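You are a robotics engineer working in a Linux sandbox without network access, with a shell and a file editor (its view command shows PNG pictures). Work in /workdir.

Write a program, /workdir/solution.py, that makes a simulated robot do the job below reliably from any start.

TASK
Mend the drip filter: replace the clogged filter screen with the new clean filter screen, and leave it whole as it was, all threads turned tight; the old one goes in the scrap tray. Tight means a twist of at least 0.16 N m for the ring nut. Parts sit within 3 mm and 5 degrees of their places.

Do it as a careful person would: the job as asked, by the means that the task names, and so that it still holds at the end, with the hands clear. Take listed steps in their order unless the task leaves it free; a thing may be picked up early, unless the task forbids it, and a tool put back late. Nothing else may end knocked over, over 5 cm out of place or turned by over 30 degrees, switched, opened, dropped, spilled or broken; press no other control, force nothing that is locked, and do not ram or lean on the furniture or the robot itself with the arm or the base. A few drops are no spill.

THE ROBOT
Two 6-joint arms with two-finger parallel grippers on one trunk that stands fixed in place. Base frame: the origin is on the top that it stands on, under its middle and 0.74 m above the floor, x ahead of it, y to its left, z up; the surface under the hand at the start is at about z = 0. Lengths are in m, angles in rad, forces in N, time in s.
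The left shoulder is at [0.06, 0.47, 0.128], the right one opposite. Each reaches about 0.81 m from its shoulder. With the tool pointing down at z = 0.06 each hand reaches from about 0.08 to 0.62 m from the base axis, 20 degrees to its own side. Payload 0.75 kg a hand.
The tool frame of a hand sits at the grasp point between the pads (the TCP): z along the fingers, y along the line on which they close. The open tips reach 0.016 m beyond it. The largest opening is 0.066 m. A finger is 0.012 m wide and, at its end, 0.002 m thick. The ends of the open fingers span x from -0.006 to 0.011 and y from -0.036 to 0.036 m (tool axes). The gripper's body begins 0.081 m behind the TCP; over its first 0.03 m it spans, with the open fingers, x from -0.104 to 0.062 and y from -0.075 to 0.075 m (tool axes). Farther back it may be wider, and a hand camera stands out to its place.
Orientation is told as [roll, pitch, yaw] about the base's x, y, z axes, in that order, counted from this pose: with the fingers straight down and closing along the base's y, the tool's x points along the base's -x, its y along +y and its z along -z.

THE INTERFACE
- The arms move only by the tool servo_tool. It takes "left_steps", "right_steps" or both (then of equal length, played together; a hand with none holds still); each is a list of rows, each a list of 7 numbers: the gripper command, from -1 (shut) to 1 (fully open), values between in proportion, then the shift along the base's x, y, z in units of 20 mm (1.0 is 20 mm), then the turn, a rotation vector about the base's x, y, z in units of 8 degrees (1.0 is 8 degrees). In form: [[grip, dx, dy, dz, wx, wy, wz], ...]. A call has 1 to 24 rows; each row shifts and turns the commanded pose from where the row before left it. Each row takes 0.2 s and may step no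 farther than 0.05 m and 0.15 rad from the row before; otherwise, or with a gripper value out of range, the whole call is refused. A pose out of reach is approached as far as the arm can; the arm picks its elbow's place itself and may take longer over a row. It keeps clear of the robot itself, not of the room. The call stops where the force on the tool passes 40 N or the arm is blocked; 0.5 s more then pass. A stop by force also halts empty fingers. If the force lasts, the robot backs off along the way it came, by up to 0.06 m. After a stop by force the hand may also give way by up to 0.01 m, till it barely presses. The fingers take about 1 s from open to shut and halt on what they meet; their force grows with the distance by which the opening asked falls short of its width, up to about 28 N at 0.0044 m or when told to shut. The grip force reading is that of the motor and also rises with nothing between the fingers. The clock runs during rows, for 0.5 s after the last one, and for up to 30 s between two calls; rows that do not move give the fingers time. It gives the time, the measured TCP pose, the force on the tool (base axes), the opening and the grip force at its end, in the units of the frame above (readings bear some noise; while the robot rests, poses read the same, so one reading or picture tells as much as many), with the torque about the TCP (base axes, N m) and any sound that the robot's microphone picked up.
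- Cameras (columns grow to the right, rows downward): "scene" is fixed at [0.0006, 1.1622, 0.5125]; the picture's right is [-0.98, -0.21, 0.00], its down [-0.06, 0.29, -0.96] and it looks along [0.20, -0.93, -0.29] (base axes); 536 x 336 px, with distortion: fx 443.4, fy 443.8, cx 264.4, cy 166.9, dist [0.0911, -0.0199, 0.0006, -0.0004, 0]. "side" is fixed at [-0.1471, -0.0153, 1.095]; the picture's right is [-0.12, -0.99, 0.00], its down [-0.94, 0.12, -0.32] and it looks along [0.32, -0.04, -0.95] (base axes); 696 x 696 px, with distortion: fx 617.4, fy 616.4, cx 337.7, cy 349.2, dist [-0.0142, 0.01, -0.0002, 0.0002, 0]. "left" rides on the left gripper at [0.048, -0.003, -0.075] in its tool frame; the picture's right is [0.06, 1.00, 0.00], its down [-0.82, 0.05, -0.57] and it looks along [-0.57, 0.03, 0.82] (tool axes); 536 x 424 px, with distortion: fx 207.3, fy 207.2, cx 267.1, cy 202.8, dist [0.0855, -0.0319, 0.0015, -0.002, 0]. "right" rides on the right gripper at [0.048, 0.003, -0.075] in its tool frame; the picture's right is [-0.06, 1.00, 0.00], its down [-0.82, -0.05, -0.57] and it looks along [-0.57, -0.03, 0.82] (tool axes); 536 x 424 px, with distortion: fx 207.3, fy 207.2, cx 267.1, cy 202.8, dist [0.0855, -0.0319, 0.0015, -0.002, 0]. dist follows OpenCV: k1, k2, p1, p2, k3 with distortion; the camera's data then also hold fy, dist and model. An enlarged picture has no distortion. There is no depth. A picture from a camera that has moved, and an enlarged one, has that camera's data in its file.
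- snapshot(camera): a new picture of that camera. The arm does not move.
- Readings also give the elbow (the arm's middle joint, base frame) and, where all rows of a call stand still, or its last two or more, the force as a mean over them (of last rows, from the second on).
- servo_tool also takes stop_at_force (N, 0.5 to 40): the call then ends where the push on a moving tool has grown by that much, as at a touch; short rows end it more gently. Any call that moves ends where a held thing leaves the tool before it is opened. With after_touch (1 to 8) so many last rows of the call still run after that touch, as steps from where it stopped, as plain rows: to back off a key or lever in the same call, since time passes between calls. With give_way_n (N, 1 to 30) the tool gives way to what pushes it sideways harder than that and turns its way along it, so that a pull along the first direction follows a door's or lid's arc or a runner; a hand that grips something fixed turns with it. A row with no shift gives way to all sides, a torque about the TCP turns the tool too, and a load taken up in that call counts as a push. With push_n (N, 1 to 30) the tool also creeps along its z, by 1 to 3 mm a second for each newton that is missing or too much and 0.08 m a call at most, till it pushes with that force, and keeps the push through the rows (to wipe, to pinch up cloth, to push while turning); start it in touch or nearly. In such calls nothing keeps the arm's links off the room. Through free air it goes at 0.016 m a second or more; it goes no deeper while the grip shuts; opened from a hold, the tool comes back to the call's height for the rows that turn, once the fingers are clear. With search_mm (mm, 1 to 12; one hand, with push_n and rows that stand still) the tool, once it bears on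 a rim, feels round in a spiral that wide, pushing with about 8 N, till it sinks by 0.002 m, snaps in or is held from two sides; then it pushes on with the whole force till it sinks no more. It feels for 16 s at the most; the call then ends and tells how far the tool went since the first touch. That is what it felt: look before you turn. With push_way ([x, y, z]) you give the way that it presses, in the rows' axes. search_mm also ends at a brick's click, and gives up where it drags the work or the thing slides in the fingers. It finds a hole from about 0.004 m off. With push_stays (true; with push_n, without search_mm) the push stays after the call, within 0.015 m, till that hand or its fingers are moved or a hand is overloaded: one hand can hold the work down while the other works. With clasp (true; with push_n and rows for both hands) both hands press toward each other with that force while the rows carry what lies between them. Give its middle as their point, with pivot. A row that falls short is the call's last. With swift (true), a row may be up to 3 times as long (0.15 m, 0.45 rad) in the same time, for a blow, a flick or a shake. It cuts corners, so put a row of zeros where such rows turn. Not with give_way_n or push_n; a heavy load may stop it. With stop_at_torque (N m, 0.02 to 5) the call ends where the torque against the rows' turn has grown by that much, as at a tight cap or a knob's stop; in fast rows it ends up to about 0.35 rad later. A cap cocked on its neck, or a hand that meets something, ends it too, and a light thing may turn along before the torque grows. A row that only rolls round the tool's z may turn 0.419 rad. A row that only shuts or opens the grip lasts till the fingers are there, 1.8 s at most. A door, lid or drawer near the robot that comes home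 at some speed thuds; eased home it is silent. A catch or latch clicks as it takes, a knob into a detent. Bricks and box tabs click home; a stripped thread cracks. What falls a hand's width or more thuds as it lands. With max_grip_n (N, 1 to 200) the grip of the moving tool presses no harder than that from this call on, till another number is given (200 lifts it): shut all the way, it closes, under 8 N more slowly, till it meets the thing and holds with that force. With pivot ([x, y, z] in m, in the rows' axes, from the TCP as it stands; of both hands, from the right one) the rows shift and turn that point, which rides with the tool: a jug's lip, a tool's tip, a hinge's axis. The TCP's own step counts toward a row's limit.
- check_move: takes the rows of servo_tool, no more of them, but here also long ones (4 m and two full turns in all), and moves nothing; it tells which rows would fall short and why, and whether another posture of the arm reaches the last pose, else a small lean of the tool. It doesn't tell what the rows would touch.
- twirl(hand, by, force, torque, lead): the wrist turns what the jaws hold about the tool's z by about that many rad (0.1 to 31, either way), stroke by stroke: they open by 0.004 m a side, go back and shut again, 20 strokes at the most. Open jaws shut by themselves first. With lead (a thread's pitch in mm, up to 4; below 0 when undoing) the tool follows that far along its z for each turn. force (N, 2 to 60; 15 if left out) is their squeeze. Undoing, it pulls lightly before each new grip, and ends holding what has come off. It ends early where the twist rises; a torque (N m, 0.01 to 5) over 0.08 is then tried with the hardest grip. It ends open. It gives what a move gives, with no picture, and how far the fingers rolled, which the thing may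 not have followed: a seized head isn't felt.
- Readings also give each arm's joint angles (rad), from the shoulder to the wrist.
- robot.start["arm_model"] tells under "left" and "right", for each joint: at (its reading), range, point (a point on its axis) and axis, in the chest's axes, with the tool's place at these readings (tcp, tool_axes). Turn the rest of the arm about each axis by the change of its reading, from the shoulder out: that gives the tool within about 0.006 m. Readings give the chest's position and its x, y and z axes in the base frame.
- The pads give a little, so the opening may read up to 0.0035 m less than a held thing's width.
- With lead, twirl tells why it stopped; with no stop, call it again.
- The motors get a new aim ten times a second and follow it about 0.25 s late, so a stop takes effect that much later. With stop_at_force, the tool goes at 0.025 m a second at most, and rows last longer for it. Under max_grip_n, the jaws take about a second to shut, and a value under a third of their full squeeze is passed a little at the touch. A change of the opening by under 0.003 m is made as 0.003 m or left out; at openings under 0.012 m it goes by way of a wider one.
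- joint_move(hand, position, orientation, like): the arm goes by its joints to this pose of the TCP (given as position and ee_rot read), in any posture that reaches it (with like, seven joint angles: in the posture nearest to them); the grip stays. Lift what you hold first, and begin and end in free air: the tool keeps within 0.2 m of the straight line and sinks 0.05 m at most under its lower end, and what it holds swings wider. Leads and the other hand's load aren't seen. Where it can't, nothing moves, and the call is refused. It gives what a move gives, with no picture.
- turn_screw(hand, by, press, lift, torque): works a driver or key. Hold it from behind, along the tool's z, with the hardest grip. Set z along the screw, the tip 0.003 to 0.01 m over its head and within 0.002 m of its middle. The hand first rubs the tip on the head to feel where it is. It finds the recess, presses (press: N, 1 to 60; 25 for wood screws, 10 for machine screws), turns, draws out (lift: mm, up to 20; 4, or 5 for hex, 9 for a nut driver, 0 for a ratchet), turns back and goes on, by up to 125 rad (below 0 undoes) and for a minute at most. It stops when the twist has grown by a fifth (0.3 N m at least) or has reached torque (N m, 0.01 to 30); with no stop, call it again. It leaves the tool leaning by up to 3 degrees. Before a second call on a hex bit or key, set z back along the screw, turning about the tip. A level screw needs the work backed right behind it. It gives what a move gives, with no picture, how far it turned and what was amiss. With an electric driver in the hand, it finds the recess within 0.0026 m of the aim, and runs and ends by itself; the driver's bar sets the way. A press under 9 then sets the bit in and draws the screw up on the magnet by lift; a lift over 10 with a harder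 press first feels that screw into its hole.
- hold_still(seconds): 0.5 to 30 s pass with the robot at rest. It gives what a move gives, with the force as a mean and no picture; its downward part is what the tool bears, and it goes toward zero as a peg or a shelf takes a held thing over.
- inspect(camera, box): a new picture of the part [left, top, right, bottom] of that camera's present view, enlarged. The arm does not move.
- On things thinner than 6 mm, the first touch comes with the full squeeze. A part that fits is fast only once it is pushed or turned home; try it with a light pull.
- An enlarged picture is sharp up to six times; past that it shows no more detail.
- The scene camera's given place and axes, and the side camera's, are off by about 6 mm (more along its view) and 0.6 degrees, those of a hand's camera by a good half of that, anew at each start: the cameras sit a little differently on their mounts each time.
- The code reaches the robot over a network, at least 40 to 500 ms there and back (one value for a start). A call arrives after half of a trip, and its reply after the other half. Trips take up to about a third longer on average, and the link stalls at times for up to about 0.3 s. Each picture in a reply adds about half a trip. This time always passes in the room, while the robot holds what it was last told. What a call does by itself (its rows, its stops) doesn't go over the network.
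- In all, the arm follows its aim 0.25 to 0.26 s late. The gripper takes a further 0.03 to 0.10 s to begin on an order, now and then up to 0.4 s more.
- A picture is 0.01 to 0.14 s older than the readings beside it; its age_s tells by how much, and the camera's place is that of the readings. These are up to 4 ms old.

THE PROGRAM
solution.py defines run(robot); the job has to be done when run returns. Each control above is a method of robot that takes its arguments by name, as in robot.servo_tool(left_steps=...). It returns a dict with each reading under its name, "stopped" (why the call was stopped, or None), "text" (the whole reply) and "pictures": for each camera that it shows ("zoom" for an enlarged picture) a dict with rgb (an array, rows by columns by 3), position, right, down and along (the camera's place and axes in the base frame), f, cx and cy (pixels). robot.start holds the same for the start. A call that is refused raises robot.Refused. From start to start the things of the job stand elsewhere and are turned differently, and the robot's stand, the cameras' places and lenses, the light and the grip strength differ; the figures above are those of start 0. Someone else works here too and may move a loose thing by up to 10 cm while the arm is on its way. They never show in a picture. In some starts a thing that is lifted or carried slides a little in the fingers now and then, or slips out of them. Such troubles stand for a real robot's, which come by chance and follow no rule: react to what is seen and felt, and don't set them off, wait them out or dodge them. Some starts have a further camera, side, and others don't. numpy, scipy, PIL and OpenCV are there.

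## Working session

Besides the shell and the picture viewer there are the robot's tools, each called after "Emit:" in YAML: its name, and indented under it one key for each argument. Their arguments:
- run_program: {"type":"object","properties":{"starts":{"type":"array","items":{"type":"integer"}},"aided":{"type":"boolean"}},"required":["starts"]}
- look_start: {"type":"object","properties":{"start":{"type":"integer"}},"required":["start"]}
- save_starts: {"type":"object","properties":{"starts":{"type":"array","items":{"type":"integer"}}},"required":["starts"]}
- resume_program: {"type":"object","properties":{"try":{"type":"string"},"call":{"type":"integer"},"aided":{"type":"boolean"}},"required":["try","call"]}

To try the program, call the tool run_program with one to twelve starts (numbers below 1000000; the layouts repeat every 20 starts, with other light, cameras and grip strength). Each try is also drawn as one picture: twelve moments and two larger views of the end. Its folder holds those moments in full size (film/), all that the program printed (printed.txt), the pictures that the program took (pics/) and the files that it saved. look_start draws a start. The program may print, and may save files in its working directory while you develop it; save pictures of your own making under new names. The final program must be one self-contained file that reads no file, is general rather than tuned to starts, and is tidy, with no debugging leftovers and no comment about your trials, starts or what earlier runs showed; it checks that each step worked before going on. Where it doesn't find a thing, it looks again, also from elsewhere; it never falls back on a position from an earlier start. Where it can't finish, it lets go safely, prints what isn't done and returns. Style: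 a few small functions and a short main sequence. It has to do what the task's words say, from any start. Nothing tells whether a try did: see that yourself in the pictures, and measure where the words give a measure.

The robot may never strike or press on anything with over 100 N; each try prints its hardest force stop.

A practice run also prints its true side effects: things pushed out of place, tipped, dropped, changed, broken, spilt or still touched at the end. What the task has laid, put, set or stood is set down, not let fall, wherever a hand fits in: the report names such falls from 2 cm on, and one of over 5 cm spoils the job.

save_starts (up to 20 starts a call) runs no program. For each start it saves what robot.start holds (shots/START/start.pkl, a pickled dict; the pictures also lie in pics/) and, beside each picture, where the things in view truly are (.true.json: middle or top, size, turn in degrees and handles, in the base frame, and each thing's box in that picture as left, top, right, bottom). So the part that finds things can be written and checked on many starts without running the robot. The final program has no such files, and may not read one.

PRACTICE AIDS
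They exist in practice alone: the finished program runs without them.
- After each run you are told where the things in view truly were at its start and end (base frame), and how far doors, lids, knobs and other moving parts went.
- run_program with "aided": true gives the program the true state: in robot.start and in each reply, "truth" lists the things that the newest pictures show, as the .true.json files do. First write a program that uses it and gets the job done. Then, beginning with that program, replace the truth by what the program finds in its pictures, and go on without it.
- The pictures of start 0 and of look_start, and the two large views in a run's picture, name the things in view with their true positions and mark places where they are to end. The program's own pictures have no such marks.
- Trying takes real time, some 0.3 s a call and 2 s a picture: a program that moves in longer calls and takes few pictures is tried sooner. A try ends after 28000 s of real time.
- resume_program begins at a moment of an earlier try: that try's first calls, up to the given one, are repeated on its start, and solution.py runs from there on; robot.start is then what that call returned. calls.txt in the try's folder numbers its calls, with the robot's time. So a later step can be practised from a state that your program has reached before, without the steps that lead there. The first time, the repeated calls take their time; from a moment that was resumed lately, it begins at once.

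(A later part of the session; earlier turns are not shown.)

Emit:
run_program:
  starts: [21,22,23,24,25,26,27,28,29,30,31,34]
  aided: true

```text
start 21: the program ran to its end; ended at 656 s after 284 calls; force stops 0; side effects: none; picture: runs/024_start21/film.png
truly, at the start (base frame, m): clean filter screen middle [0.429, -0.016, 0.043], turned -171.0 degrees; filter bowl middle [0.32, 0.0, 0.128], turned -90.0 degrees; ring nut middle [0.32, 0.0, 0.084], turned -90.0 degrees; clogged filter screen middle [0.32, 0.0, 0.121], turned -90.0 degrees; scrap tray top [0.31, 0.22, 0.004], turned -90.0 degrees; scrap tray middle [0.31, 0.22, 0.014], turned -90.0 degrees
truly, at the end (base frame, m): clean filter screen middle [0.321, 0.0, 0.121], turned 160.0 degrees; filter bowl middle [0.319, 0.0, 0.128], turned -15.0 degrees; ring nut middle [0.32, 0.0, 0.084], turned 24.0 degrees; clogged filter screen middle [0.311, 0.218, 0.016], turned -89.0 degrees; scrap tray top [0.31, 0.22, 0.004], turned -90.0 degrees; scrap tray middle [0.31, 0.22, 0.014], turned -90.0 degrees
The filter is mended.

start 22: the program ran to its end; ended at 642 s after 271 calls; force stops 0; side effects: none; picture: runs/024_start22/film.png
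truly, at the start (base frame, m): clean filter screen middle [0.034, -0.098, 0.043], turned 19.0 degrees; filter bowl middle [0.17, 0.0, 0.128], turned -90.0 degrees; ring nut middle [0.17, 0.0, 0.084], turned -90.0 degrees; clogged filter screen middle [0.17, 0.0, 0.121], turned -90.0 degrees; scrap tray top [0.16, 0.22, 0.004], turned -90.0 degrees; scrap tray middle [0.16, 0.22, 0.014], turned -90.0 degrees; drip filter leaflet middle [0.466, -0.039, 0.133], turned -95.0 degrees
truly, at the end (base frame, m): clean filter screen middle [0.17, 0.001, 0.121], turned -21.0 degrees; filter bowl middle [0.17, 0.001, 0.128], turned -80.0 degrees; ring nut middle [0.17, 0.0, 0.084], turned 49.0 degrees; clogged filter screen middle [0.16, 0.221, 0.016], turned -91.0 degrees; scrap tray top [0.16, 0.22, 0.004], turned -90.0 degrees; scrap tray middle [0.16, 0.22, 0.014], turned -90.0 degrees
The filter is mended.

start 23: the program ran to its end; ended at 638 s after 288 calls; force stops 0; side effects: none; picture: runs/024_start23/film.png
truly, at the start (base frame, m): clean filter screen middle [0.3, 0.027, 0.043], turned -123.0 degrees; filter bowl middle [0.22, 0.05, 0.128], turned -90.0 degrees; ring nut middle [0.22, 0.05, 0.084], turned -90.0 degrees; clogged filter screen middle [0.22, 0.05, 0.121], turned -90.0 degrees; scrap tray top [0.21, 0.27, 0.004], turned -90.0 degrees; drip filter leaflet middle [0.479, 0.178, 0.133], turned -94.0 degrees; scrap tray middle [0.21, 0.27, 0.014], turned -90.0 degrees
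truly, at the end (base frame, m): clean filter screen middle [0.221, 0.05, 0.121], turned -123.0 degrees; filter bowl middle [0.221, 0.051, 0.128], turned 2.0 degrees; ring nut middle [0.22, 0.05, 0.084], turned -164.0 degrees; clogged filter screen middle [0.207, 0.27, 0.016], turned -92.0 degrees; scrap tray top [0.205, 0.27, 0.004], turned -90.0 degrees; scrap tray middle [0.205, 0.27, 0.014], turned -90.0 degrees; drip filter leaflet middle [0.479, 0.178, 0.133], turned -94.0 degrees
The filter is mended.

start 24: the program ran to its end; ended at 610 s after 277 calls; force stops 0; side effects: none; picture: runs/024_start24/film.png
truly, at the start (base frame, m): clean filter screen middle [0.185, -0.094, 0.043], turned 92.0 degrees; filter bowl middle [0.32, -0.05, 0.128], turned -90.0 degrees; ring nut middle [0.32, -0.05, 0.084], turned -90.0 degrees; clogged filter screen middle [0.32, -0.05, 0.121], turned -90.0 degrees; scrap tray top [0.31, 0.17, 0.004], turned -90.0 degrees; scrap tray middle [0.31, 0.17, 0.014], turned -90.0 degrees; drip filter leaflet middle [0.577, 0.025, 0.133], turned -107.0 degrees
truly, at the end (base frame, m): clean filter screen middle [0.32, -0.05, 0.121], turned 75.0 degrees; filter bowl middle [0.319, -0.05, 0.128], turned -88.0 degrees; ring nut middle [0.32, -0.05, 0.084], turned -123.0 degrees; clogged filter screen middle [0.312, 0.172, 0.016], turned -92.0 degrees; scrap tray top [0.31, 0.17, 0.004], turned -90.0 degrees; scrap tray middle [0.31, 0.17, 0.014], turned -90.0 degrees
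The filter is mended.

start 25: the program ran to its end; ended at 714 s after 319 calls; force stops 0; side effects: none; picture: runs/024_start25/film.png
truly, at the start (base frame, m): clean filter screen middle [0.081, -0.059, 0.043], turned -158.0 degrees; filter bowl middle [0.17, 0.05, 0.128], turned -90.0 degrees; ring nut middle [0.17, 0.05, 0.084], turned -90.0 degrees; clogged filter screen middle [0.17, 0.05, 0.121], turned -90.0 degrees; scrap tray top [0.16, 0.27, 0.004], turned -90.0 degrees; scrap tray middle [0.16, 0.27, 0.014], turned -90.0 degrees
truly, at the end (base frame, m): clean filter screen middle [0.17, 0.05, 0.121], turned -127.0 degrees; filter bowl middle [0.171, 0.05, 0.128], turned -67.0 degrees; ring nut middle [0.17, 0.05, 0.084], turned -168.0 degrees; clogged filter screen middle [0.163, 0.261, 0.016], turned -104.0 degrees; scrap tray top [0.159, 0.27, 0.004], turned -90.0 degrees; scrap tray middle [0.159, 0.27, 0.014], turned -90.0 degrees
Trouble: the bowl isn't where it was.
Trouble: the scrap tray isn't where it was.
The filter is mended.

start 26: the program ran to its end; ended at 672 s after 282 calls; force stops 0; side effects: none; picture: runs/024_start26/film.png
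truly, at the start (base frame, m): clean filter screen middle [0.215, -0.085, 0.043], turned -83.0 degrees; filter bowl middle [0.27, 0.1, 0.128], turned -90.0 degrees; ring nut middle [0.27, 0.1, 0.084], turned -90.0 degrees; clogged filter screen middle [0.27, 0.1, 0.121], turned -90.0 degrees; scrap tray top [0.26, 0.32, 0.004], turned -90.0 degrees; scrap tray middle [0.26, 0.32, 0.014], turned -90.0 degrees; drip filter leaflet middle [0.59, 0.113, 0.133], turned -86.0 degrees
truly, at the end (base frame, m): clean filter screen middle [0.172, 0.097, 0.043], turned -65.0 degrees; filter bowl middle [0.392, 0.128, 0.042], turned -63.0 degrees; ring nut middle [0.391, 0.129, 0.01], turned 66.0 degrees; clogged filter screen middle [0.258, 0.317, 0.016], turned -92.0 degrees; scrap tray top [0.26, 0.32, 0.004], turned -90.0 degrees; scrap tray middle [0.26, 0.32, 0.014], turned -90.0 degrees
Trouble: the clean screen won't go in.
Trouble: the clean screen won't go in.
Trouble: the clean screen won't go in.
Not done: fit new screen, put back bowl, tighten nut

start 27: the program ran to its end; ended at 716 s after 277 calls; force stops 0; side effects: none; picture: runs/024_start27/film.png
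truly, at the start (base frame, m): clean filter screen middle [0.082, -0.19, 0.043], turned -159.0 degrees; filter bowl middle [0.22, 0.05, 0.128], turned -90.0 degrees; ring nut middle [0.22, 0.05, 0.084], turned -90.0 degrees; clogged filter screen middle [0.22, 0.05, 0.121], turned -90.0 degrees; scrap tray top [0.21, 0.27, 0.004], turned -90.0 degrees; drip filter leaflet middle [0.417, 0.069, 0.133], turned -100.0 degrees; scrap tray middle [0.21, 0.27, 0.014], turned -90.0 degrees
truly, at the end (base frame, m): clean filter screen middle [0.22, 0.05, 0.121], turned -141.0 degrees; filter bowl middle [0.221, 0.05, 0.128], turned -86.0 degrees; ring nut middle [0.22, 0.05, 0.084], turned 25.0 degrees; clogged filter screen middle [0.205, 0.278, 0.016], turned -93.0 degrees; scrap tray top [0.202, 0.27, 0.004], turned -90.0 degrees; scrap tray middle [0.202, 0.27, 0.014], turned -90.0 degrees
The filter is mended.

start 28: the program ran to its end; ended at 764 s after 297 calls; force stops 0; side effects: none; picture: runs/024_start28/film.png
truly, at the start (base frame, m): clean filter screen middle [0.105, -0.25, 0.043], turned 131.0 degrees; filter bowl middle [0.32, -0.05, 0.128], turned -90.0 degrees; ring nut middle [0.32, -0.05, 0.084], turned -90.0 degrees; clogged filter screen middle [0.32, -0.05, 0.121], turned -90.0 degrees; scrap tray top [0.31, 0.17, 0.004], turned -90.0 degrees; scrap tray middle [0.31, 0.17, 0.014], turned -90.0 degrees; drip filter leaflet middle [0.624, 0.05, 0.133], turned -82.0 degrees
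truly, at the end (base frame, m): clean filter screen middle [0.321, -0.05, 0.121], turned 124.0 degrees; filter bowl middle [0.319, -0.05, 0.128], turned -169.0 degrees; ring nut middle [0.32, -0.05, 0.084], turned -135.0 degrees; clogged filter screen middle [0.316, 0.174, 0.016], turned -91.0 degrees; scrap tray top [0.31, 0.17, 0.004], turned -90.0 degrees; scrap tray middle [0.31, 0.17, 0.014], turned -90.0 degrees
The filter is mended.

start 29: the program ran to its end; ended at 767 s after 324 calls; force stops 0; side effects: none; picture: runs/024_start29/film.png
truly, at the start (base frame, m): clean filter screen middle [0.098, -0.05, 0.043], turned -24.0 degrees; filter bowl middle [0.17, 0.0, 0.128], turned -90.0 degrees; ring nut middle [0.17, 0.0, 0.084], turned -90.0 degrees; clogged filter screen middle [0.17, 0.0, 0.121], turned -90.0 degrees; scrap tray top [0.16, 0.22, 0.004], turned -90.0 degrees; drip filter leaflet middle [0.472, 0.056, 0.133], turned -109.0 degrees; scrap tray middle [0.16, 0.22, 0.014], turned -90.0 degrees
truly, at the end (base frame, m): clean filter screen middle [0.17, 0.0, 0.121], turned -9.0 degrees; filter bowl middle [0.17, 0.001, 0.128], turned -67.0 degrees; ring nut middle [0.17, 0.0, 0.084], turned -22.0 degrees; clogged filter screen middle [0.157, 0.223, 0.016], turned -93.0 degrees; scrap tray top [0.156, 0.22, 0.004], turned -90.0 degrees; scrap tray middle [0.156, 0.22, 0.014], turned -90.0 degrees
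The filter is mended.

start 30: the program ran to its end; ended at 646 s after 284 calls; force stops 0; side effects: none; picture: runs/024_start30/film.png
truly, at the start (base frame, m): clean filter screen middle [0.043, -0.081, 0.043], turned 74.0 degrees; filter bowl middle [0.17, 0.05, 0.128], turned -90.0 degrees; ring nut middle [0.17, 0.05, 0.084], turned -90.0 degrees; clogged filter screen middle [0.17, 0.05, 0.121], turned -90.0 degrees; scrap tray top [0.16, 0.27, 0.004], turned -90.0 degrees; scrap tray middle [0.16, 0.27, 0.014], turned -90.0 degrees
truly, at the end (base frame, m): clean filter screen middle [0.17, 0.051, 0.121], turned 135.0 degrees; filter bowl middle [0.17, 0.05, 0.128], turned -74.0 degrees; ring nut middle [0.17, 0.05, 0.084], turned 46.0 degrees; clogged filter screen middle [0.15, 0.265, 0.016], turned -91.0 degrees; scrap tray top [0.152, 0.27, 0.004], turned -90.0 degrees; scrap tray middle [0.152, 0.27, 0.014], turned -90.0 degrees
The filter is mended.

start 31: the program ran to its end; ended at 642 s after 279 calls; force stops 0; side effects: none; picture: runs/024_start31/film.png
truly, at the start (base frame, m): clean filter screen middle [0.283, -0.247, 0.043], turned -141.0 degrees; filter bowl middle [0.27, 0.0, 0.128], turned -90.0 degrees; ring nut middle [0.27, 0.0, 0.084], turned -90.0 degrees; clogged filter screen middle [0.27, 0.0, 0.121], turned -90.0 degrees; scrap tray top [0.26, 0.22, 0.004], turned -90.0 degrees; scrap tray middle [0.26, 0.22, 0.014], turned -90.0 degrees; drip filter leaflet middle [0.527, 0.056, 0.133], turned -106.0 degrees
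truly, at the end (base frame, m): clean filter screen middle [0.271, 0.0, 0.121], turned -127.0 degrees; filter bowl middle [0.27, -0.001, 0.128], turned -53.0 degrees; ring nut middle [0.27, 0.0, 0.084], turned 37.0 degrees; clogged filter screen middle [0.263, 0.216, 0.016], turned -91.0 degrees; scrap tray top [0.26, 0.22, 0.004], turned -90.0 degrees; scrap tray middle [0.26, 0.22, 0.014], turned -90.0 degrees
The filter is mended.

start 34: the program ran to its end; ended at 681 s after 303 calls; force stops 0; side effects: none; picture: runs/024_start34/film.png
truly, at the start (base frame, m): clean filter screen middle [0.036, -0.083, 0.043], turned 168.0 degrees; filter bowl middle [0.22, 0.0, 0.128], turned -90.0 degrees; ring nut middle [0.22, 0.0, 0.084], turned -90.0 degrees; clogged filter screen middle [0.22, 0.0, 0.121], turned -90.0 degrees; scrap tray top [0.21, 0.22, 0.004], turned -90.0 degrees; drip filter leaflet middle [0.496, -0.068, 0.133], turned -87.0 degrees; scrap tray middle [0.21, 0.22, 0.014], turned -90.0 degrees
truly, at the end (base frame, m): clean filter screen middle [0.22, 0.001, 0.121], turned -161.0 degrees; filter bowl middle [0.22, 0.001, 0.128], turned -159.0 degrees; ring nut middle [0.22, 0.0, 0.084], turned 9.0 degrees; clogged filter screen middle [0.214, 0.213, 0.016], turned -89.0 degrees; scrap tray top [0.21, 0.22, 0.004], turned -90.0 degrees; scrap tray middle [0.21, 0.22, 0.014], turned -90.0 degrees
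The filter is mended.
```

```bash
cd /workdir; wc -l src/*.py; ls runs | tail -14; cat runs/024_start26/printed.txt; grep -n "=====\|TROUBLE\|STOP" runs/024_start26/log.txt
```

```text
   54 src/a_geo.py
   24 src/b0_const.py
   52 src/b_vis.py
  129 src/c_fit.py
  129 src/d_arm.py
  236 src/e_job.py
  308 src/f_steps.py
  932 total
023_start12
023_start14
024_start21
024_start22
024_start23
024_start24
024_start25
024_start26
024_start27
024_start28
024_start29
024_start30
024_start31
024_start34
Trouble: the clean screen won't go in.
Trouble: the clean screen won't go in.
Trouble: the clean screen won't go in.
Not done: fit new screen, put back bowl, tighten nut
1:0 ===== survey
22:18 ===== take_off_bowl
141:107 ===== scrap_old_screen
185:134 ===== fit_new_screen
267:188 ===== fit_new_screen
321:226 ===== fit_new_screen
```

```bash
cd /workdir; cat src/f_steps.py
```

```text
class Job(Bench):
    """The steps of the repair."""

    def fitted(self, part):
        return part.pose is not None and apart(part.pose, self.board) < 0.015 and part.pose[2, 3] > 0.05

    def track(self, arm, part):
        """Measures anew, from close by, the pose of a part that isn't held."""
        fitted = self.fitted(part)
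        view, spread = self.look(arm), [0.02, 0.02, 0, 0.005, 0.005, 0.006]
        for again in (False, True):
            if again and (fitted or not self.spot(part, [view])):
                break
            T, quality = fit(view, getattr(view, part.shade), part.solids[-1:] if fitted else part.solids, upright(part.pose), spread)
            if quality > 0.35:
                part.pose = T
                return
        raise Trouble(f"the {part.name} isn't where it was")

    def check_load(self, arm):
        """Makes sure that the part is still in the fingers, and measures how it sits there."""
        part = arm.load
        if abs(arm.read("width") - part.width) > 0.005:
            raise Trouble(f"the {part.name} isn't in the fingers")
        view = self.look(arm)
        between = apply(arm.hold, [PAD, 0, 0]) * UP
        T, quality = fit(view, getattr(view, part.shade), part.solids, arm.true() @ inv(arm.hold),
                         [0.01, 0.06, 0, 0.001 * (part is not self.bowl), 0.001, 0.005], between)
        if quality < 0.3:
            raise Trouble(f"the {part.name} can't be made out in the fingers")
        arm.hold = inv(T) @ arm.true()
        return T

    def plan(self, part, goal, lift):
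        """The arm and the grasp that serve best both to take the part and, by one of the ways `goal` lists, to put it."""
        options = []
        for arm, tilt in itertools.product(self.arms, TILTS):
            hold = holding(part.grip, tilt)
            taking, way = self.best(arm, [[P @ hold, raised(P, lift) @ hold] for P in turns(upright(part.pose))], part)
            putting = self.best(arm, goal(arm, raised(hold, part.sag)), part)[0] if taking < 50 else 100
            options.append((taking + putting, arm, way[0] @ inv(hold), hold))
        cost, arm, part.pose, hold = min(options, key=lambda option: option[0])
        if cost > 30:
            raise Trouble(f"the {part.name} is out of reach")
        return arm, hold

    def pick(self, part, goal):
        """Takes the part and lifts it clear; gives the arm that holds it."""
        for arm in self.arms:
            if arm.load is part:
                return arm
        if not self.fitted(part):
            self.search(part)
        hover = part.top - part.grip + 0.04
        lift = 0.118 if part is self.bowl and self.fitted(part) else hover
        arm, hold = self.plan(part, goal, lift)
        planned = part.pose
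        self.travel(arm, raised(planned @ hold, hover))
        self.track(arm, part)
        if apart(part.pose, planned) > 0.035:
            raise Trouble(f"the {part.name} has moved")
        part.pose = pose(part.pose[:3, 3], planned[:3, :3])
        arm.move(raised(part.pose @ hold, hover - 0.01), shake=0.6)
        for attempt in range(5):
            self.track(arm, part)
            miss = apply(inv(part.pose @ hold), arm.true()[:3, 3])
            if norm(miss[:2]) < 0.0015 and abs(miss[2]) < 0.004 or attempt == 4:
                break
            arm.move(part.pose @ hold, 0.012, shake=0.8)
        if norm(miss[:2]) > 0.004:
            raise Trouble(f"the fingers won't settle round the {part.name}")
        arm.set_grip(-1)
        arm.load, arm.hold = part, raised(hold, part.sag)
        try:
            arm.move(raised(part.pose @ hold, 0.03), 0.005, shake=0.4, touching=True)
            if self.check_load(arm)[2, 3] < part.pose[2, 3] + 0.006:
                raise Trouble(f"the {part.name} is stuck")
        except Trouble:
            arm.move(part.pose @ hold, 0.005)
            self.let_go(arm)
            raise
        arm.move(raised(part.pose @ hold, lift), 0.01, shake=0.4)
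        self.check_load(arm)
        return arm

    def let_go(self, arm, grip=1.0):
        """Opens the fingers and lifts them clear."""
        part, arm.load = arm.load, None
        arm.set_grip(grip)
        arm.move(raised(arm.true(), part.top - part.grip + 0.04), 0.01)
        if grip < 1:
            arm.set_grip(1.0)

    def to_table(self, arm, hold):
        return [[raised(P, 0.04) @ hold, P @ hold] for spot in self.free_spots(arm) for P in turns(spot)]

    def stand(self, arm):
        """Stands the held part on a bare place, lowering it till the table takes it."""
        part = arm.load
        place = self.best(arm, self.to_table(arm, arm.hold), part)[1][1] @ inv(arm.hold)
        self.travel(arm, raised(place, 0.04) @ arm.hold)
        self.check_load(arm)
        arm.move(raised(place, 0.02 - part.sag) @ arm.hold, shake=0.6)
        for depth in (0.004, 0.01, 0.016, 0.022, 0.028):
            arm.move(raised(place, -part.sag - depth) @ arm.hold, 0.005, shake=0.4, touching=True)
            if arm.reading()[2, 3] - arm.aim[2, 3] > 0.005:
                break
        else:
            raise Trouble(f"the {part.name} doesn't meet the table")
        part.pose = place
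        self.let_go(arm)
        self.track(arm, part)

    def seat(self, part, level, gates):
        """Brings the part over the filter, lines it up at each (height, slack) of `gates`, and lowers it to `level`."""
        def ways(arm, hold):
            return [[raised(P, gates[0][0]) @ hold, raised(P, gates[1][0]) @ hold] for P in turns(self.on_filter(level))]

        arm = self.pick(part, ways)
        place = at_level(self.best(arm, ways(arm, arm.hold), part)[1][0] @ inv(arm.hold), level)
        self.travel(arm, raised(place, gates[0][0]) @ arm.hold)
        for attempt in range(5):
            for height, slack in gates[min(attempt, 1):]:
                self.line_up(arm, raised(place, height), slack)
            arm.move(raised(place, -0.003) @ arm.hold, 0.004, shake=0.5, touching=True)
            self.look(arm)
            if (arm.true() @ inv(arm.hold))[2, 3] < level + 0.004:
                part.pose = raised(place, 0.008 * (part is self.bowl))
                self.let_go(arm)
                return self.track(arm, part)
            arm.move(raised(place, gates[1][0]) @ arm.hold, 0.008, shake=0.6)
        raise Trouble(f"the {part.name} won't go in")

    def line_up(self, arm, goal, slack):
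        """Moves the held part till its lower end is within `slack` of the goal."""
        for _ in range(10):
            miss = inv(goal) @ self.check_load(arm)
            if norm(miss[:2, 3]) < slack and abs(miss[2, 3]) < 0.005 and norm(miss[:2, 2]) < 0.03:
                return
            arm.move(goal @ arm.hold, 0.01, shake=1)
            slack *= 1.1
        raise Trouble(f"the {arm.load.name} won't settle over the filter")

    def nut_height(self, arm):
        view = self.look(arm)
        T, quality = fit(view, view.blue, NUT, self.on_filter(0.083), [0.02, 0.02, 0, 0.0015, 0.0015, 0.007])
        if quality < 0.25:
            raise Trouble("the ring nut isn't on the filter")
        self.bowl.pose = self.on_filter(T[2, 3])
        return T[2, 3]

    @contextmanager
    def round_bowl(self):
        """Brings a hand's open fingers round the bowl, and away afterwards.

        Gives the arm and, for both ends of half a turn, the hand's pose and the error of its readings there."""
        def ways(arm):
            return [[pose(self.board[:3, 3] + 0.14 * UP, pointing(yaw + turn)) @ pose([-0.001, 0, 0]) for turn in (0, 3.1)]
                    for yaw in YAWS if -2.3 < yaw + 1.2 * arm.sign < -0.8]

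        (_, way), arm = min(((self.best(arm, ways(arm), self.bowl), arm) for arm in self.arms), key=lambda pair: pair[0][0])
        above = self.best(arm, [[P @ holding(0.215, tilt)] for P in turns(self.board) for tilt in TILTS])[1][0]
        self.travel(arm, above)
        self.take_bearings(arm)
        arm.settle(above, 0.004)
        self.take_bearings(arm)
        ends = {}
        for T in way[::-arm.sign]:
            for _ in range(2):
                arm.move(T, 0.012, shake=0.8)
                self.take_bearings(arm)
            ends[T is way[1]] = T, arm.error
        try:
            yield arm, (ends[False], ends[True])
        finally:
            arm.set_grip(1.0)
            arm.move(at_level(arm.true(), 0.14), 0.012)
            arm.move(self.end_pose(arm, ends[arm.sign > 0], 0.14))
            arm.move(above, 0.012)

    def end_pose(self, arm, end, z):
        arm.error = end[1]
        return at_level(end[0], z)

    def grip_nut(self, arm, end):
        """Takes hold of the nut at this end of the stroke, as deep as the bowl allows; gives the nut's height and the hand's."""
        arm.set_grip(1.0)
        z = self.nut_height(arm)
        T = self.end_pose(arm, end, np.clip(z + 0.021, 0.099, NUT_LOOSE + 0.021))
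        arm.move(T, 0.01)
        arm.settle(T)
        arm.set_grip(-1)
        if not 0.054 < arm.read("width") < 0.061:
            raise Trouble("the fingers missed the ring nut")
        return z, arm.true()[2, 3]

    def nut_lifts(self, arm):
        """Pulls at the gripped nut, and lets it down again."""
        start = arm.true(arm.aim)
        arm.move(raised(start, 0.01), 0.005, shake=0.4, touching=True)
        lifted = self.nut_height(arm) > NUT_LOOSE + 0.003
        arm.move(raised(start, -0.004), 0.005)
        return lifted

    def undo_nut(self):
        with self.round_bowl() as (arm, (first, last)):
            for _ in range(14):
                z, level = self.grip_nut(arm, first)
                nearly = z > NUT_LOOSE - 0.0035
                arm.move(self.end_pose(arm, last, level + PITCH / 2), stop_at_torque=0.35 if nearly else 0.9)
                if nearly and self.nut_lifts(arm):
                    return
        raise Trouble("the ring nut won't come undone")

    def take_off_bowl(self):
        if self.fitted(self.bowl) and not any(arm.load for arm in self.arms):
            self.undo_nut()
        self.stand(self.pick(self.bowl, self.to_table))

    def to_tray(self, arm, hold):
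        """Ways to lay a screen in the tray: its low end meets the floor aslant, and it swivels flat in the fingers."""
        ways, grip = [], hold[2, 3]
        for P, side in itertools.product(turns(at_level(self.tray.pose, TRAY_FLOOR + 0.008)), (-1, 1)):
            low = P @ pose([-0.04 * side, 0, 0], rot([0, 0.65 * side, 0]))
            flat = pose(apply(P, [(grip - 0.04) * side, 0, 0.016]) - apply(low, grip * UP)) @ low
            ways.append([raised(low, 0.05) @ hold, low @ hold, flat @ hold])
        return ways

    def scrap_old_screen(self):
        arm = self.pick(self.old, self.to_tray)
        if not self.spot(self.tray, [self.look(self.watch(self.tray.pose[:3, 3], [arm]))]):
            raise Trouble("the scrap tray isn't where it was")
        self.check_load(arm)
        over, low, flat = self.best(arm, self.to_tray(arm, arm.hold), self.old)[1]
        self.travel(arm, over)
        arm.move(raised(low, 0.015), 0.01, shake=0.5)
        arm.move(low, 0.005)
        arm.set_grip(-1, 5)
        arm.move(flat, 0.004)
        self.let_go(arm, 0.3)
        self.old.pose = None
        view = self.look(self.watch(self.tray.pose[:3, 3], [arm]))
        self.spot(self.tray, [view])
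        if (view.sample(view.red, apply(self.tray.pose, grid(0.016 * UP, 0.055, 0.001))) > 0.35).sum() < 100:
            raise Trouble("the clogged screen isn't in the tray")

    def fit_new_screen(self):
        self.seat(self.new, SOCKET, [(0.04, 0.003), (0.024, 0.0008)])
        miss = apply(inv(self.on_filter(SOCKET)) @ self.new.pose, self.new.top * UP) - self.new.top * UP
        if norm(miss[:2]) > 0.005 or miss[2] > 0.002:
            raise Trouble("the clean screen doesn't sit straight in its socket")

    def put_back_bowl(self):
        self.seat(self.bowl, BOWL_SEAT - 0.012, [(0.116, 0.002), (0.03, 0.001)])
        if abs(self.bowl.pose[2, 3] - NUT_LOOSE) > 0.004:
            raise Trouble("the ring nut doesn't lie on its thread")

    def snug(self, arm):
        """Turns on in small steps till the twist is well above what is asked; False if it doesn't get there."""
        for _ in range(18):
            arm.move(arm.true(arm.aim) @ pose(rotation=rot(0.03 * UP)))
            if arm.twist() > TWIST:
                return True
        return False

    def tighten_nut(self):
        with self.round_bowl() as (arm, (last, first)):
            for _ in range(12):
                _, level = self.grip_nut(arm, first)
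                if not arm.move(self.end_pose(arm, last, level - 0.003), stop_at_torque=0.25) and self.snug(arm):
                    arm.set_grip(1.0)
                    if self.nut_height(arm) < NUT_TIGHT + 0.002:
                        return
                    break
        raise Trouble("the ring nut isn't down and tight")

    def recover(self):
        """After trouble: a hand that has lost its part opens and rises."""
        for arm in self.arms:
            if arm.load and abs(arm.read("width") - arm.load.width) > 0.005:
                self.let_go(arm)

    def attempt(self, step):
        for _ in range(3):
            try:
                step()
                return True
            except Trouble as trouble:
                print(f"Trouble: {trouble}.")
                self.recover()
        return False

    def withdraw(self):
        for arm in self.arms:
            if arm.load:
                self.attempt(lambda: self.stand(arm))
            self.attempt(lambda: self.travel(arm, arm.home))


def run(robot):
    job = Job(robot)
    steps = [job.survey, job.take_off_bowl, job.scrap_old_screen, job.fit_new_screen, job.put_back_bowl, job.tighten_nut]
    while steps and job.attempt(steps[0]):
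        steps.pop(0)
    job.withdraw()
    print("Not done: " + ", ".join(step.__name__.replace("_", " ") for step in steps) if steps else "The filter is mended.")
```

```bash
cd /workdir; cat src/b0_const.py src/d_arm.py src/e_job.py
```

```text
def band(radius, bottom, top):
    return np.r_[circle(radius, bottom), circle(radius, top)]


SCREWS = np.array([(i * x, j * y, z) for x, y, z in ((0.037, 0.105, 0.0185), (0.026, 0.06, 0.0255))
                   for i in (-1, 1) for j in (-1, 1)])
SCREEN = [np.r_[band(0.012, 0.001, 0.009), circle(0.011)], np.r_[band(0.012, 0.076, 0.084), circle(0.011, 0.085)]]
NUT = [band(0.0287, 0, 0.02)]
TRAY = [np.array(list(itertools.product((-0.055, 0.055), (-0.065, 0.065), (0, 0.028))))]
FINGERS = [np.array([(x, side * y, z) for x, y, z in ((-0.0061, 0.033, -0.02), (-0.0002, 0.033, 0.0144), (0.0092, 0.033, 0.0144),
            (0.0092, 0.0354, 0.0144), (0.0144, 0.0405, -0.006), (0.005, 0.04, -0.02))]) for side in (-1, 1)]
BODY = np.array(list(itertools.product(np.linspace(-0.108, 0.066, 8), np.linspace(-0.075, 0.075, 7), (-0.078, -0.115, -0.15))))
FINGER_SIDES = np.array([(0.004, side * (0.04 + 0.4 * (0.016 - z)), z) for side in (-1, 0, 1) for z in (0.016, -0.01, -0.035, -0.06)])
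PAD = 0.004
GAZE = np.array([-0.22, 0, 0.975])
SHAKE = np.array([0.012, 0.027, -0.024, 0.018, -0.0054, 0.012])
SOCKET, COLLAR, NUT_TIGHT, NUT_LOOSE, BOWL_SEAT, TRAY_FLOOR = 0.078, 0.092, 0.074, 0.083, 0.086, 0.004
PITCH, TWIST = 0.003, 0.55
CELL, TALLEST = 0.005, 0.27
YAWS = np.radians(np.arange(-180, 180, 15))
TILTS = np.arange(-0.1, 0.55, 0.1)
STRIPS = (0.27, 0.2), (0.22, -0.1), (0.16, -0.38)


class Trouble(Exception):
    """A step didn't come out as it should."""


class Arm:
    """One arm with its camera. Poses are true ones; `error` takes the motors' readings to them."""

    def __init__(self, robot, side):
        self.robot, self.side, self.sign = robot, side, 1 if side == "left" else -1
        self.reply, self.grip, self.error = robot.start, 1.0, np.eye(4)
        self.aim = self.reading()  # what the arm will read once friction lets it follow its command
        self.home = pose([0.28, 0.45 * self.sign, 0.32], pointing())
        self.load = self.hold = None  # the part in the fingers, and the tool's pose in that part's frame
        model, picture = robot.start["arm_model"][side], robot.start["pictures"][side]
        shoulder, elbow, wrist = np.array(model["point"])[[1, 3, 5]]
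        self.shoulder = shoulder + robot.start["chest position"]
        self.links = norm(elbow - shoulder), norm(wrist - elbow), norm(model["tcp"] - wrist)
        self.camera = View(picture, inv(self.aim) @ camera_pose(picture))  # its pose is in the tool's frame

    def read(self, name):
        return self.reply[f"{self.side}_{name}"]

    def reading(self):
        return pose(self.read("position"), Rotation.from_euler("xyz", self.read("ee_rot")).as_matrix() @ DOWN)

    def true(self, reading=None):
        reading = self.reading() if reading is None else reading
        return pose(reading[:3, 3] + self.error[:3, 3], self.error[:3, :3] @ reading[:3, :3])

    def as_read(self, T):
        return pose(T[:3, 3] - self.error[:3, 3], self.error[:3, :3].T @ T[:3, :3])

    def learn(self, view):
        """Takes the error of the readings from a view whose true place is known."""
        T = view.T @ inv(self.camera.T)
        self.error = pose(T[:3, 3] - view.reading[:3, 3], T[:3, :3] @ view.reading[:3, :3].T)

    def calibrate(self, views):
        """Finds how the camera sits on its mount from the open fingers in some views."""
        shifts = []
        for view in views:
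            tool = view.T @ inv(self.camera.T)
            shifts.append((inv(tool) @ fit(view, view.dark, FINGERS, tool, [0, 0, 0, 0.005, 0.005, 0.005])[0])[:3, 3])
        self.camera.T = pose(-np.median(shifts, axis=0)) @ self.camera.T

    def look(self, points=None):
        """A view from the hand's camera, enlarged round `points` if these are given."""
        T = self.true() @ self.camera.T
        if points is None:
            picture = self.robot.snapshot(camera=self.side)["pictures"][self.side]
        else:
            pixels, size = self.camera.pixels(points, T), np.array(self.camera.light.shape[::-1])
            half = size * np.clip((np.ptp(pixels, axis=0) / size).max() / 2 + 0.03, 0.12, 0.5)
            middle = np.clip((pixels.min(0) + pixels.max(0)) / 2, half, size - half)
            box = [int(v) for v in np.r_[middle - half, middle + half]]
            picture = self.robot.inspect(camera=self.side, box=box)["pictures"]["zoom"]
        return View(picture, T, self, self.reading())

    def joints(self, reading):
        """The six joints' axes, and a point on each."""
        (upper, fore, hand), z = self.links, reading[:3, 2]
        wrist = reading[:3, 3] - hand * z
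        line = wrist - self.shoulder
        side = unit(np.cross(UP, line))
        along = rot(side * np.arccos(min((line @ line + fore ** 2 - upper ** 2) / (2 * norm(line) * fore), 1))) @ unit(line)
        return (np.array([-UP, side, side, -along, unit(np.cross(along, z)), -z]),
                np.array([self.shoulder, self.shoulder, wrist - fore * along, wrist, wrist, wrist]))

    def strain(self, T):
        """How near the joints are to their limits at a pose: 1 is at a limit."""
        reading = self.as_read(T)
        axes, points = self.joints(reading)
        line = points[3] - self.shoulder
        roll, bend, twist = np.arccos(np.clip([axes[2] @ axes[4], axes[3] @ axes[5], axes[4] @ reading[:3, 1]], -1, 1))
        lean = np.arccos(unit(points[2] - self.shoulder)[2])
        return max(1 + (norm(line) - sum(self.links[:2]) + 0.008) / 0.2, 0.15 / norm(line[:2]), lean / 1.2,
                   roll / 1.9, abs(bend - 1.25) / 0.92, twist / 2.45)

    def path(self, start, end, step=0.03, turn=0.13):
        """Poses along the straight way, the wrist rolling within its range."""
        def coordinates(T):
            lean = swing(-UP, T[:3, 2])
            x, y, _ = (rot(-lean) @ T[:3, :3] @ DOWN)[:, 0]
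            middle = -1.2 * self.sign
            return np.r_[T[:3, 3], lean[:2], (np.arctan2(y, x) - middle + np.pi) % (2 * np.pi) - np.pi + middle]

        a, b = coordinates(start), coordinates(end)
        count = int(max(norm(b[:3] - a[:3]) / step, (norm(b[3:5] - a[3:5]) + abs(b[5] - a[5])) / turn)) + 2
        return [pose(c[:3], rot([c[3], c[4], 0]) @ pointing(c[5])) for c in np.linspace(a, b, count)]

    def move(self, T, step=0.03, shake=0.0, touching=False, **options):
        """Goes straight to T; False if something stopped it. A fading shake of the joints frees them of friction."""
        poses = self.path(self.aim, self.as_read(T), min(step, 0.02) if shake else step, 0.08 if shake else 0.13)
        self.aim = poses[-1]
        if shake:
            sizes = np.r_[0, np.full(len(poses) - 1, 0.5), np.linspace(shake, 0.2, int(18 * shake)), 0, 0]
            axes, points = self.joints(self.aim)
            shift, turn = SHAKE @ np.cross(axes, self.aim[:3, 3] - points), SHAKE @ axes
            poses = [pose(P[:3, 3] + size * shift, rot(size * turn) @ P[:3, :3]) for P, size in
                     zip(poses + [self.aim] * len(sizes), sizes * (-1) ** np.arange(len(sizes)))]
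        rows = [[self.grip, *(b[:3, 3] - a[:3, 3]) / 0.02, *rotvec(b[:3, :3] @ a[:3, :3].T) / np.radians(8)]
                for a, b in zip(poses, poses[1:])]
        for first in range(0, len(rows), 24):
            self.play(rows[first:first + 24], **options)
            if self.reply["stopped"]:
                break
        if self.reply["stopped"] or shake and not touching:
            self.aim = self.reading()
        return not self.reply["stopped"]

    def settle(self, T, slack=0.0025):
        """Shakes the hand into T till it reads within `slack` of it."""
        for _ in range(4):
            self.move(T, 0.012, shake=0.8)
            if abs(self.true() - T)[:3, 3].max() < slack:
                return

    def play(self, rows, **options):
        self.reply = self.robot.servo_tool(**{f"{self.side}_steps": np.array(rows, float).tolist()}, **options)

    def set_grip(self, grip, force=200):
        self.grip = grip
        self.play([[grip, 0, 0, 0, 0, 0, 0]], max_grip_n=force)

    def twist(self):
        """The clockwise torque that the wrist puts on what it holds."""
        return -self.reading()[:3, 2] @ self.read("torque")


@dataclass(eq=False)
class Part:
    """A loose thing. Its frame has z along its axis and its origin at the bottom."""
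    name: str
    solids: list  # convex shapes that show in the colour map `shade`
    shade: str
    radius: float
    top: float
    grip: float = 0.0  # height at which the fingers take it
    width: float = 0.0  # opening that the fingers read when they hold it
    sag: float = 0.0  # how far its origin drops against the grip once it hangs
    pose: np.ndarray = None


def turns(T):
    return [T @ pose(rotation=rot(yaw * UP)) for yaw in YAWS]


def holding(height, tilt):
    """The tool's pose in the frame of a part that it holds at this height."""
    return pose(height * UP, pointing(0, tilt)) @ pose([-PAD, 0, 0])


def upright(T):
    return pose(T[:3, 3], rot(swing(T[:3, 2], UP)) @ T[:3, :3])


def at_level(T, z):
    return raised(T, z - T[2, 3])


def apart(A, B):
    return norm(A[:2, 3] - B[:2, 3])


class Bench:
    """What is known of the table, and the arms' ways over it."""

    def __init__(self, robot):
        self.arms = [Arm(robot, "left"), Arm(robot, "right")]
        self.bowl = Part("bowl", NUT, "blue", 0.03, 0.096, grip=0.05, width=0.038, sag=0.011)
        self.old = Part("clogged screen", SCREEN, "red", 0.012, 0.085, grip=0.06, width=0.023)
        self.new = Part("clean screen", SCREEN, "red", 0.012, 0.085, grip=0.052, width=0.023)
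        self.tray = Part("scrap tray", TRAY, "metal", 0.075, 0.028)
        self.board, self.cells = None, grid(np.array([0.25, 0, 0]), 0.55, CELL)
        self.random = np.random.default_rng(0)
        self.bare, self.heights = None, np.full(self.cells.shape[:2], TALLEST)

    def on_filter(self, z):
        return raised(self.board, z)

    def clearance(self, arm, T, ignore=None):
        """The least room between the gripper at T, with its load, and everything else."""
        hanging = apply(inv(arm.hold), circle(arm.load.radius, 0, 6)) if arm.load not in (None, ignore) else np.zeros((0, 3))
        points = apply(T, np.r_[BODY, FINGER_SIDES, hanging])
        below = ndimage.map_coordinates(self.heights, ((points - self.cells[0, 0])[:, :2] / CELL).T, order=1, mode="nearest")
        below[:len(BODY)] = np.maximum(below[:len(BODY)], self.tray.top)
        for part in (self.bowl, self.old, self.new):
            if part.pose is not None and part not in (ignore, arm.load) and not (ignore and apart(T, part.pose) < 0.02):
                near = norm((points - part.pose[:3, 3])[:, :2], axis=1) < part.radius + 0.02
                below[near] = np.maximum(below[near], apply(part.pose, part.top * UP)[2])
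        x, y, z = points.T
        mast = np.hypot(x + 0.4 * np.maximum(z - 0.1, 0), y) - np.interp(z, [0.06, 0.13], [0.055, 0.028])
        return min((z - below).min(), mast.min())

    def cost(self, arm, way, part):
        """How awkward a series of tool poses is; 100 or more where it can't be done."""
        total = 0.0
        for T in way:
            strain, room = arm.strain(T), self.clearance(arm, T, part)
            total += 2 * min(strain, 1) ** 12 + 2 * np.clip(1 - room / 0.025, 0, 1) ** 2 + 100 * (strain > 1 or room < 0)
            total += 4 * (1 + T[2, 2]) + 0.2 * (1 + T[0, 0])
            if self.board is not None and apart(T, self.board) < 0.06:
                u, v = arm.camera.pixels(apply(self.board, SCREWS), T @ arm.camera.T).T
                total += 0.1 * np.sum((abs(u - 268) > 255) | (v < 10) | (v > 165)) ** 2
        return total / len(way)

    def best(self, arm, ways, part=None):
        return min(((self.cost(arm, way, part), way) for way in ways), key=lambda pair: pair[0])

    def travel(self, arm, target):
        """Takes the hand to the target by the lowest way that has room; the other hand gets out of the way first."""
        other = self.arms[arm is self.arms[0]]
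        if target is not arm.home and apart(other.true(), other.home) > 0.05:
            self.travel(other, other.home)
        start = arm.true(arm.aim)
        enough = min(0.025, self.clearance(arm, start) - 0.002, self.clearance(arm, target) - 0.002)
        routes = [[target]]
        for level in max(start[2, 3], target[2, 3]) + np.array([0, 0.04, 0.08, 0.13]):
            up, over = at_level(start, level), at_level(target, level)
            routes += [[up, target], [over, target], [up, over, target],
                       [up, pose(over[:3, 3], up[:3, :3]), over, target], [up, pose(up[:3, 3], over[:3, :3]), over, target]]

        def room(route):
            poses = [T for a, b in zip([start] + route, route) for T in arm.path(a, b, 0.02, 0.2)[1:]]
            return min(enough, *(min(self.clearance(arm, T), 1.04 - arm.strain(T)) for T in poses))

        route = next((route for route in routes if room(route) >= enough), None) or max(routes, key=room)
        for T in route:
            if not arm.move(T, 0.02 if arm.load else 0.03):
                raise Trouble(f"the {arm.side} arm was stopped on its way: {arm.reply['stopped']}")

    def watch(self, point, arms=None, distance=0.3):
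        """Takes a hand to where its camera has the point in plain view, and gives that arm."""
        def ways(arm):
            ahead = arm.camera.T[:3, 3] + distance * self.random.uniform(0.95, 1.1) * GAZE
            return [[pose(point - R @ ahead, R)] for R in itertools.starmap(pointing, itertools.product(YAWS, np.arange(-0.2, 0.7, 0.2)))]

        (cost, way), arm = min(((self.best(arm, ways(arm)), arm) for arm in arms or self.arms), key=lambda pair: pair[0][0])
        if cost >= 100:
            raise Trouble("there is no place to look from")
        self.travel(arm, way[0])
        return arm

    def look(self, arm):
        """A view from the hand; where the board shows, it corrects the arm's readings."""
        view = arm.look()
        if fix_on_board(view, self.board):
            arm.learn(view)
        return view

    def take_bearings(self, arm):
        """Corrects the arm's readings by an enlarged view of the board, and gives that view."""
        view = arm.look(apply(self.board, SCREWS))
        if not fix_on_board(view, self.board):
            raise Trouble("the filter's board isn't in view")
        arm.learn(view)
        return view

    def sweep(self):
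        """Views of the whole table from both hands, from slightly different places each time."""
        views = []
        for arm in self.arms:
            if arm.true()[2, 3] < 0.3:
                self.travel(arm, arm.home)
        for x, tilt in STRIPS:
            for arm in self.arms:
                arm.move(pose([x, self.random.uniform(0.15, 0.2) * arm.sign, 0.32], pointing(0, tilt + self.random.uniform(-0.05, 0.05))))
                views.append(arm.look())
        return views

    def sightings(self, part, views, level=0.0):
        """Poses at which the part may stand at this level, with how well each fits, the best first."""
        found, mark = [], part.solids[-1].mean(0)
        for view in views:
            shade = getattr(view, part.shade)
            colour = ndimage.gaussian_filter(view.sample(shade, self.cells + mark + level * UP), 0.5 * part.radius / CELL)
            around = ndimage.uniform_filter(view.sample(view.table, self.cells), int(0.2 / CELL))
            for cell in peaks(colour * np.clip(around / 0.4, 0, 1), 9, 0.2, 3):
                spread = [0.02, 0.02, 0.3 * (part is self.tray), *[0.004 + 0.1 * part.radius] * 2, 0.003]
                T, quality = fit(view, shade, part.solids, pose(self.cells[tuple(cell)] + level * UP), spread, mark)
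                if view.sample(view.table, apply(at_level(upright(T), 0), circle(part.radius + 0.015 + level))).mean() > 0.25:
                    found.append((quality, T))
        return sorted(found, key=lambda pair: -pair[0])

    def spot(self, part, views):
        """Updates the part's pose from these views; False if they don't show it."""
        others = [p for p in (self.bowl, self.old, self.new, self.tray) if p is not part and p.pose is not None]
        for quality, T in self.sightings(part, views):
            if quality > 0.4 and all(apart(T, other.pose) > other.radius + 0.01 for other in others):
                part.pose = upright(T)
                return True
        return False

    def search(self, part):
        """Looks for the part where it was last, then all over the table."""
        if part.pose is not None and self.spot(part, [self.look(self.watch(part.pose[:3, 3]))]):
            return
        if not self.spot(part, self.sweep()):
            raise Trouble(f"the {part.name} can't be found")

    def find_board(self, views):
        """Looks closely at each blue ring with both hands till one proves to have the board's screws round it."""
        for T in [T for _, T in self.sightings(self.bowl, views, NUT_TIGHT) if norm(T[:2, 3]) < 0.45][:4]:
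            self.board, fixes = pose(T[:3, 3] * [1, 1, 0]), []
            for arm in self.arms:
                view = self.watch(self.board[:3, 3], [arm], 0.42).look(apply(self.board, circle(0.13)))
                match = match_screws(view, self.board, np.pi / 2)
                if match and not fixes:
                    self.board = match[2]
                if not fix_on_board(view, self.board):
                    break
                fixes.append(view)
            else:
                return self.anchor(fixes)
        self.board = None
        raise Trouble("the filter can't be found")

    def anchor(self, fixes):
        """Places the board in the base frame so that the hands' places by these views agree best with their readings."""
        ends = [[0, -0.1, 0], [0, 0.1, 0]]
        seen = np.concatenate([apply(view.T @ inv(view.arm.camera.T), ends) for view in fixes]) @ [1, 1j, 0]
        read = np.concatenate([apply(view.reading, ends) for view in fixes]) @ [1, 1j, 0]
        turn = np.angle(np.vdot(seen - seen.mean(), read - read.mean()))
        shift = read.mean() - seen.mean() * np.exp(1j * turn)
        change = pose([shift.real, shift.imag, 0], rot(turn * UP))
        self.board = change @ self.board
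        for view in fixes:
            view.T = change @ view.T
            view.arm.learn(view)

    def survey(self):
        """Finds the filter, the tray and the clean screen, where the table is bare, and how high the rest may be."""
        views = self.sweep()
        for arm in self.arms:
            arm.calibrate([view for view in views if view.arm is arm])
        self.find_board(views)
        for view in views:
            view.T = view.arm.true(view.reading) @ view.arm.camera.T
        self.bowl.pose, self.old.pose = self.on_filter(NUT_TIGHT), self.on_filter(SOCKET)
        for part in (self.tray, self.new):
            if not self.spot(part, views):
                self.search(part)
        self.bare = np.max([view.sample(view.table, self.cells) for view in views], axis=0) > 0.5
        across, along = abs(apply(inv(self.board), self.cells)[..., :2]).transpose(2, 0, 1)
        known = (across < 0.08) & (along < 0.16) | (norm(self.cells - self.tray.pose[:3, 3], axis=-1) < 0.11)
        slopes = np.minimum(1.5 * CELL * ndimage.distance_transform_edt(~self.bare & ~known), TALLEST)
        board = np.select([(across < 0.04) & (along < 0.04), (across < 0.03) & (along < 0.14), (across < 0.06) & (along < 0.13)],
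                          [COLLAR, 0.065, 0.028])
        self.heights = np.maximum(ndimage.maximum_filter(slopes, 5), board)

    def free_spots(self, arm):
        """Bare places within the arm's reach, near the filter but well away from the loose things."""
        def distance(point):
            return norm((self.cells - point)[..., :2], axis=-1)

        room = CELL * ndimage.distance_transform_edt(self.bare)
        merit = 10 - 3 * distance(self.board[:3, 3]) - 8 * np.maximum(distance(arm.shoulder) - 0.48, 0)
        for part in (self.bowl, self.old, self.new, self.tray):
            if part is not arm.load and part.pose is not None and apart(part.pose, self.board) > 0.02:
                room = np.minimum(room, distance(part.pose[:3, 3]) - part.radius - 0.02)
                merit += 4 * np.minimum(distance(part.pose[:3, 3]) - part.radius, 0.15)
        merit = (merit + 15 * np.minimum(room, 0.07)) * (room > 0.045) * (distance(self.board[:3, 3]) > 0.11)
        return [pose(self.cells[tuple(cell)]) for cell in peaks(merit + 1e-6 * self.cells[..., 0], 13, merit.max() - 0.4, 4)]
```

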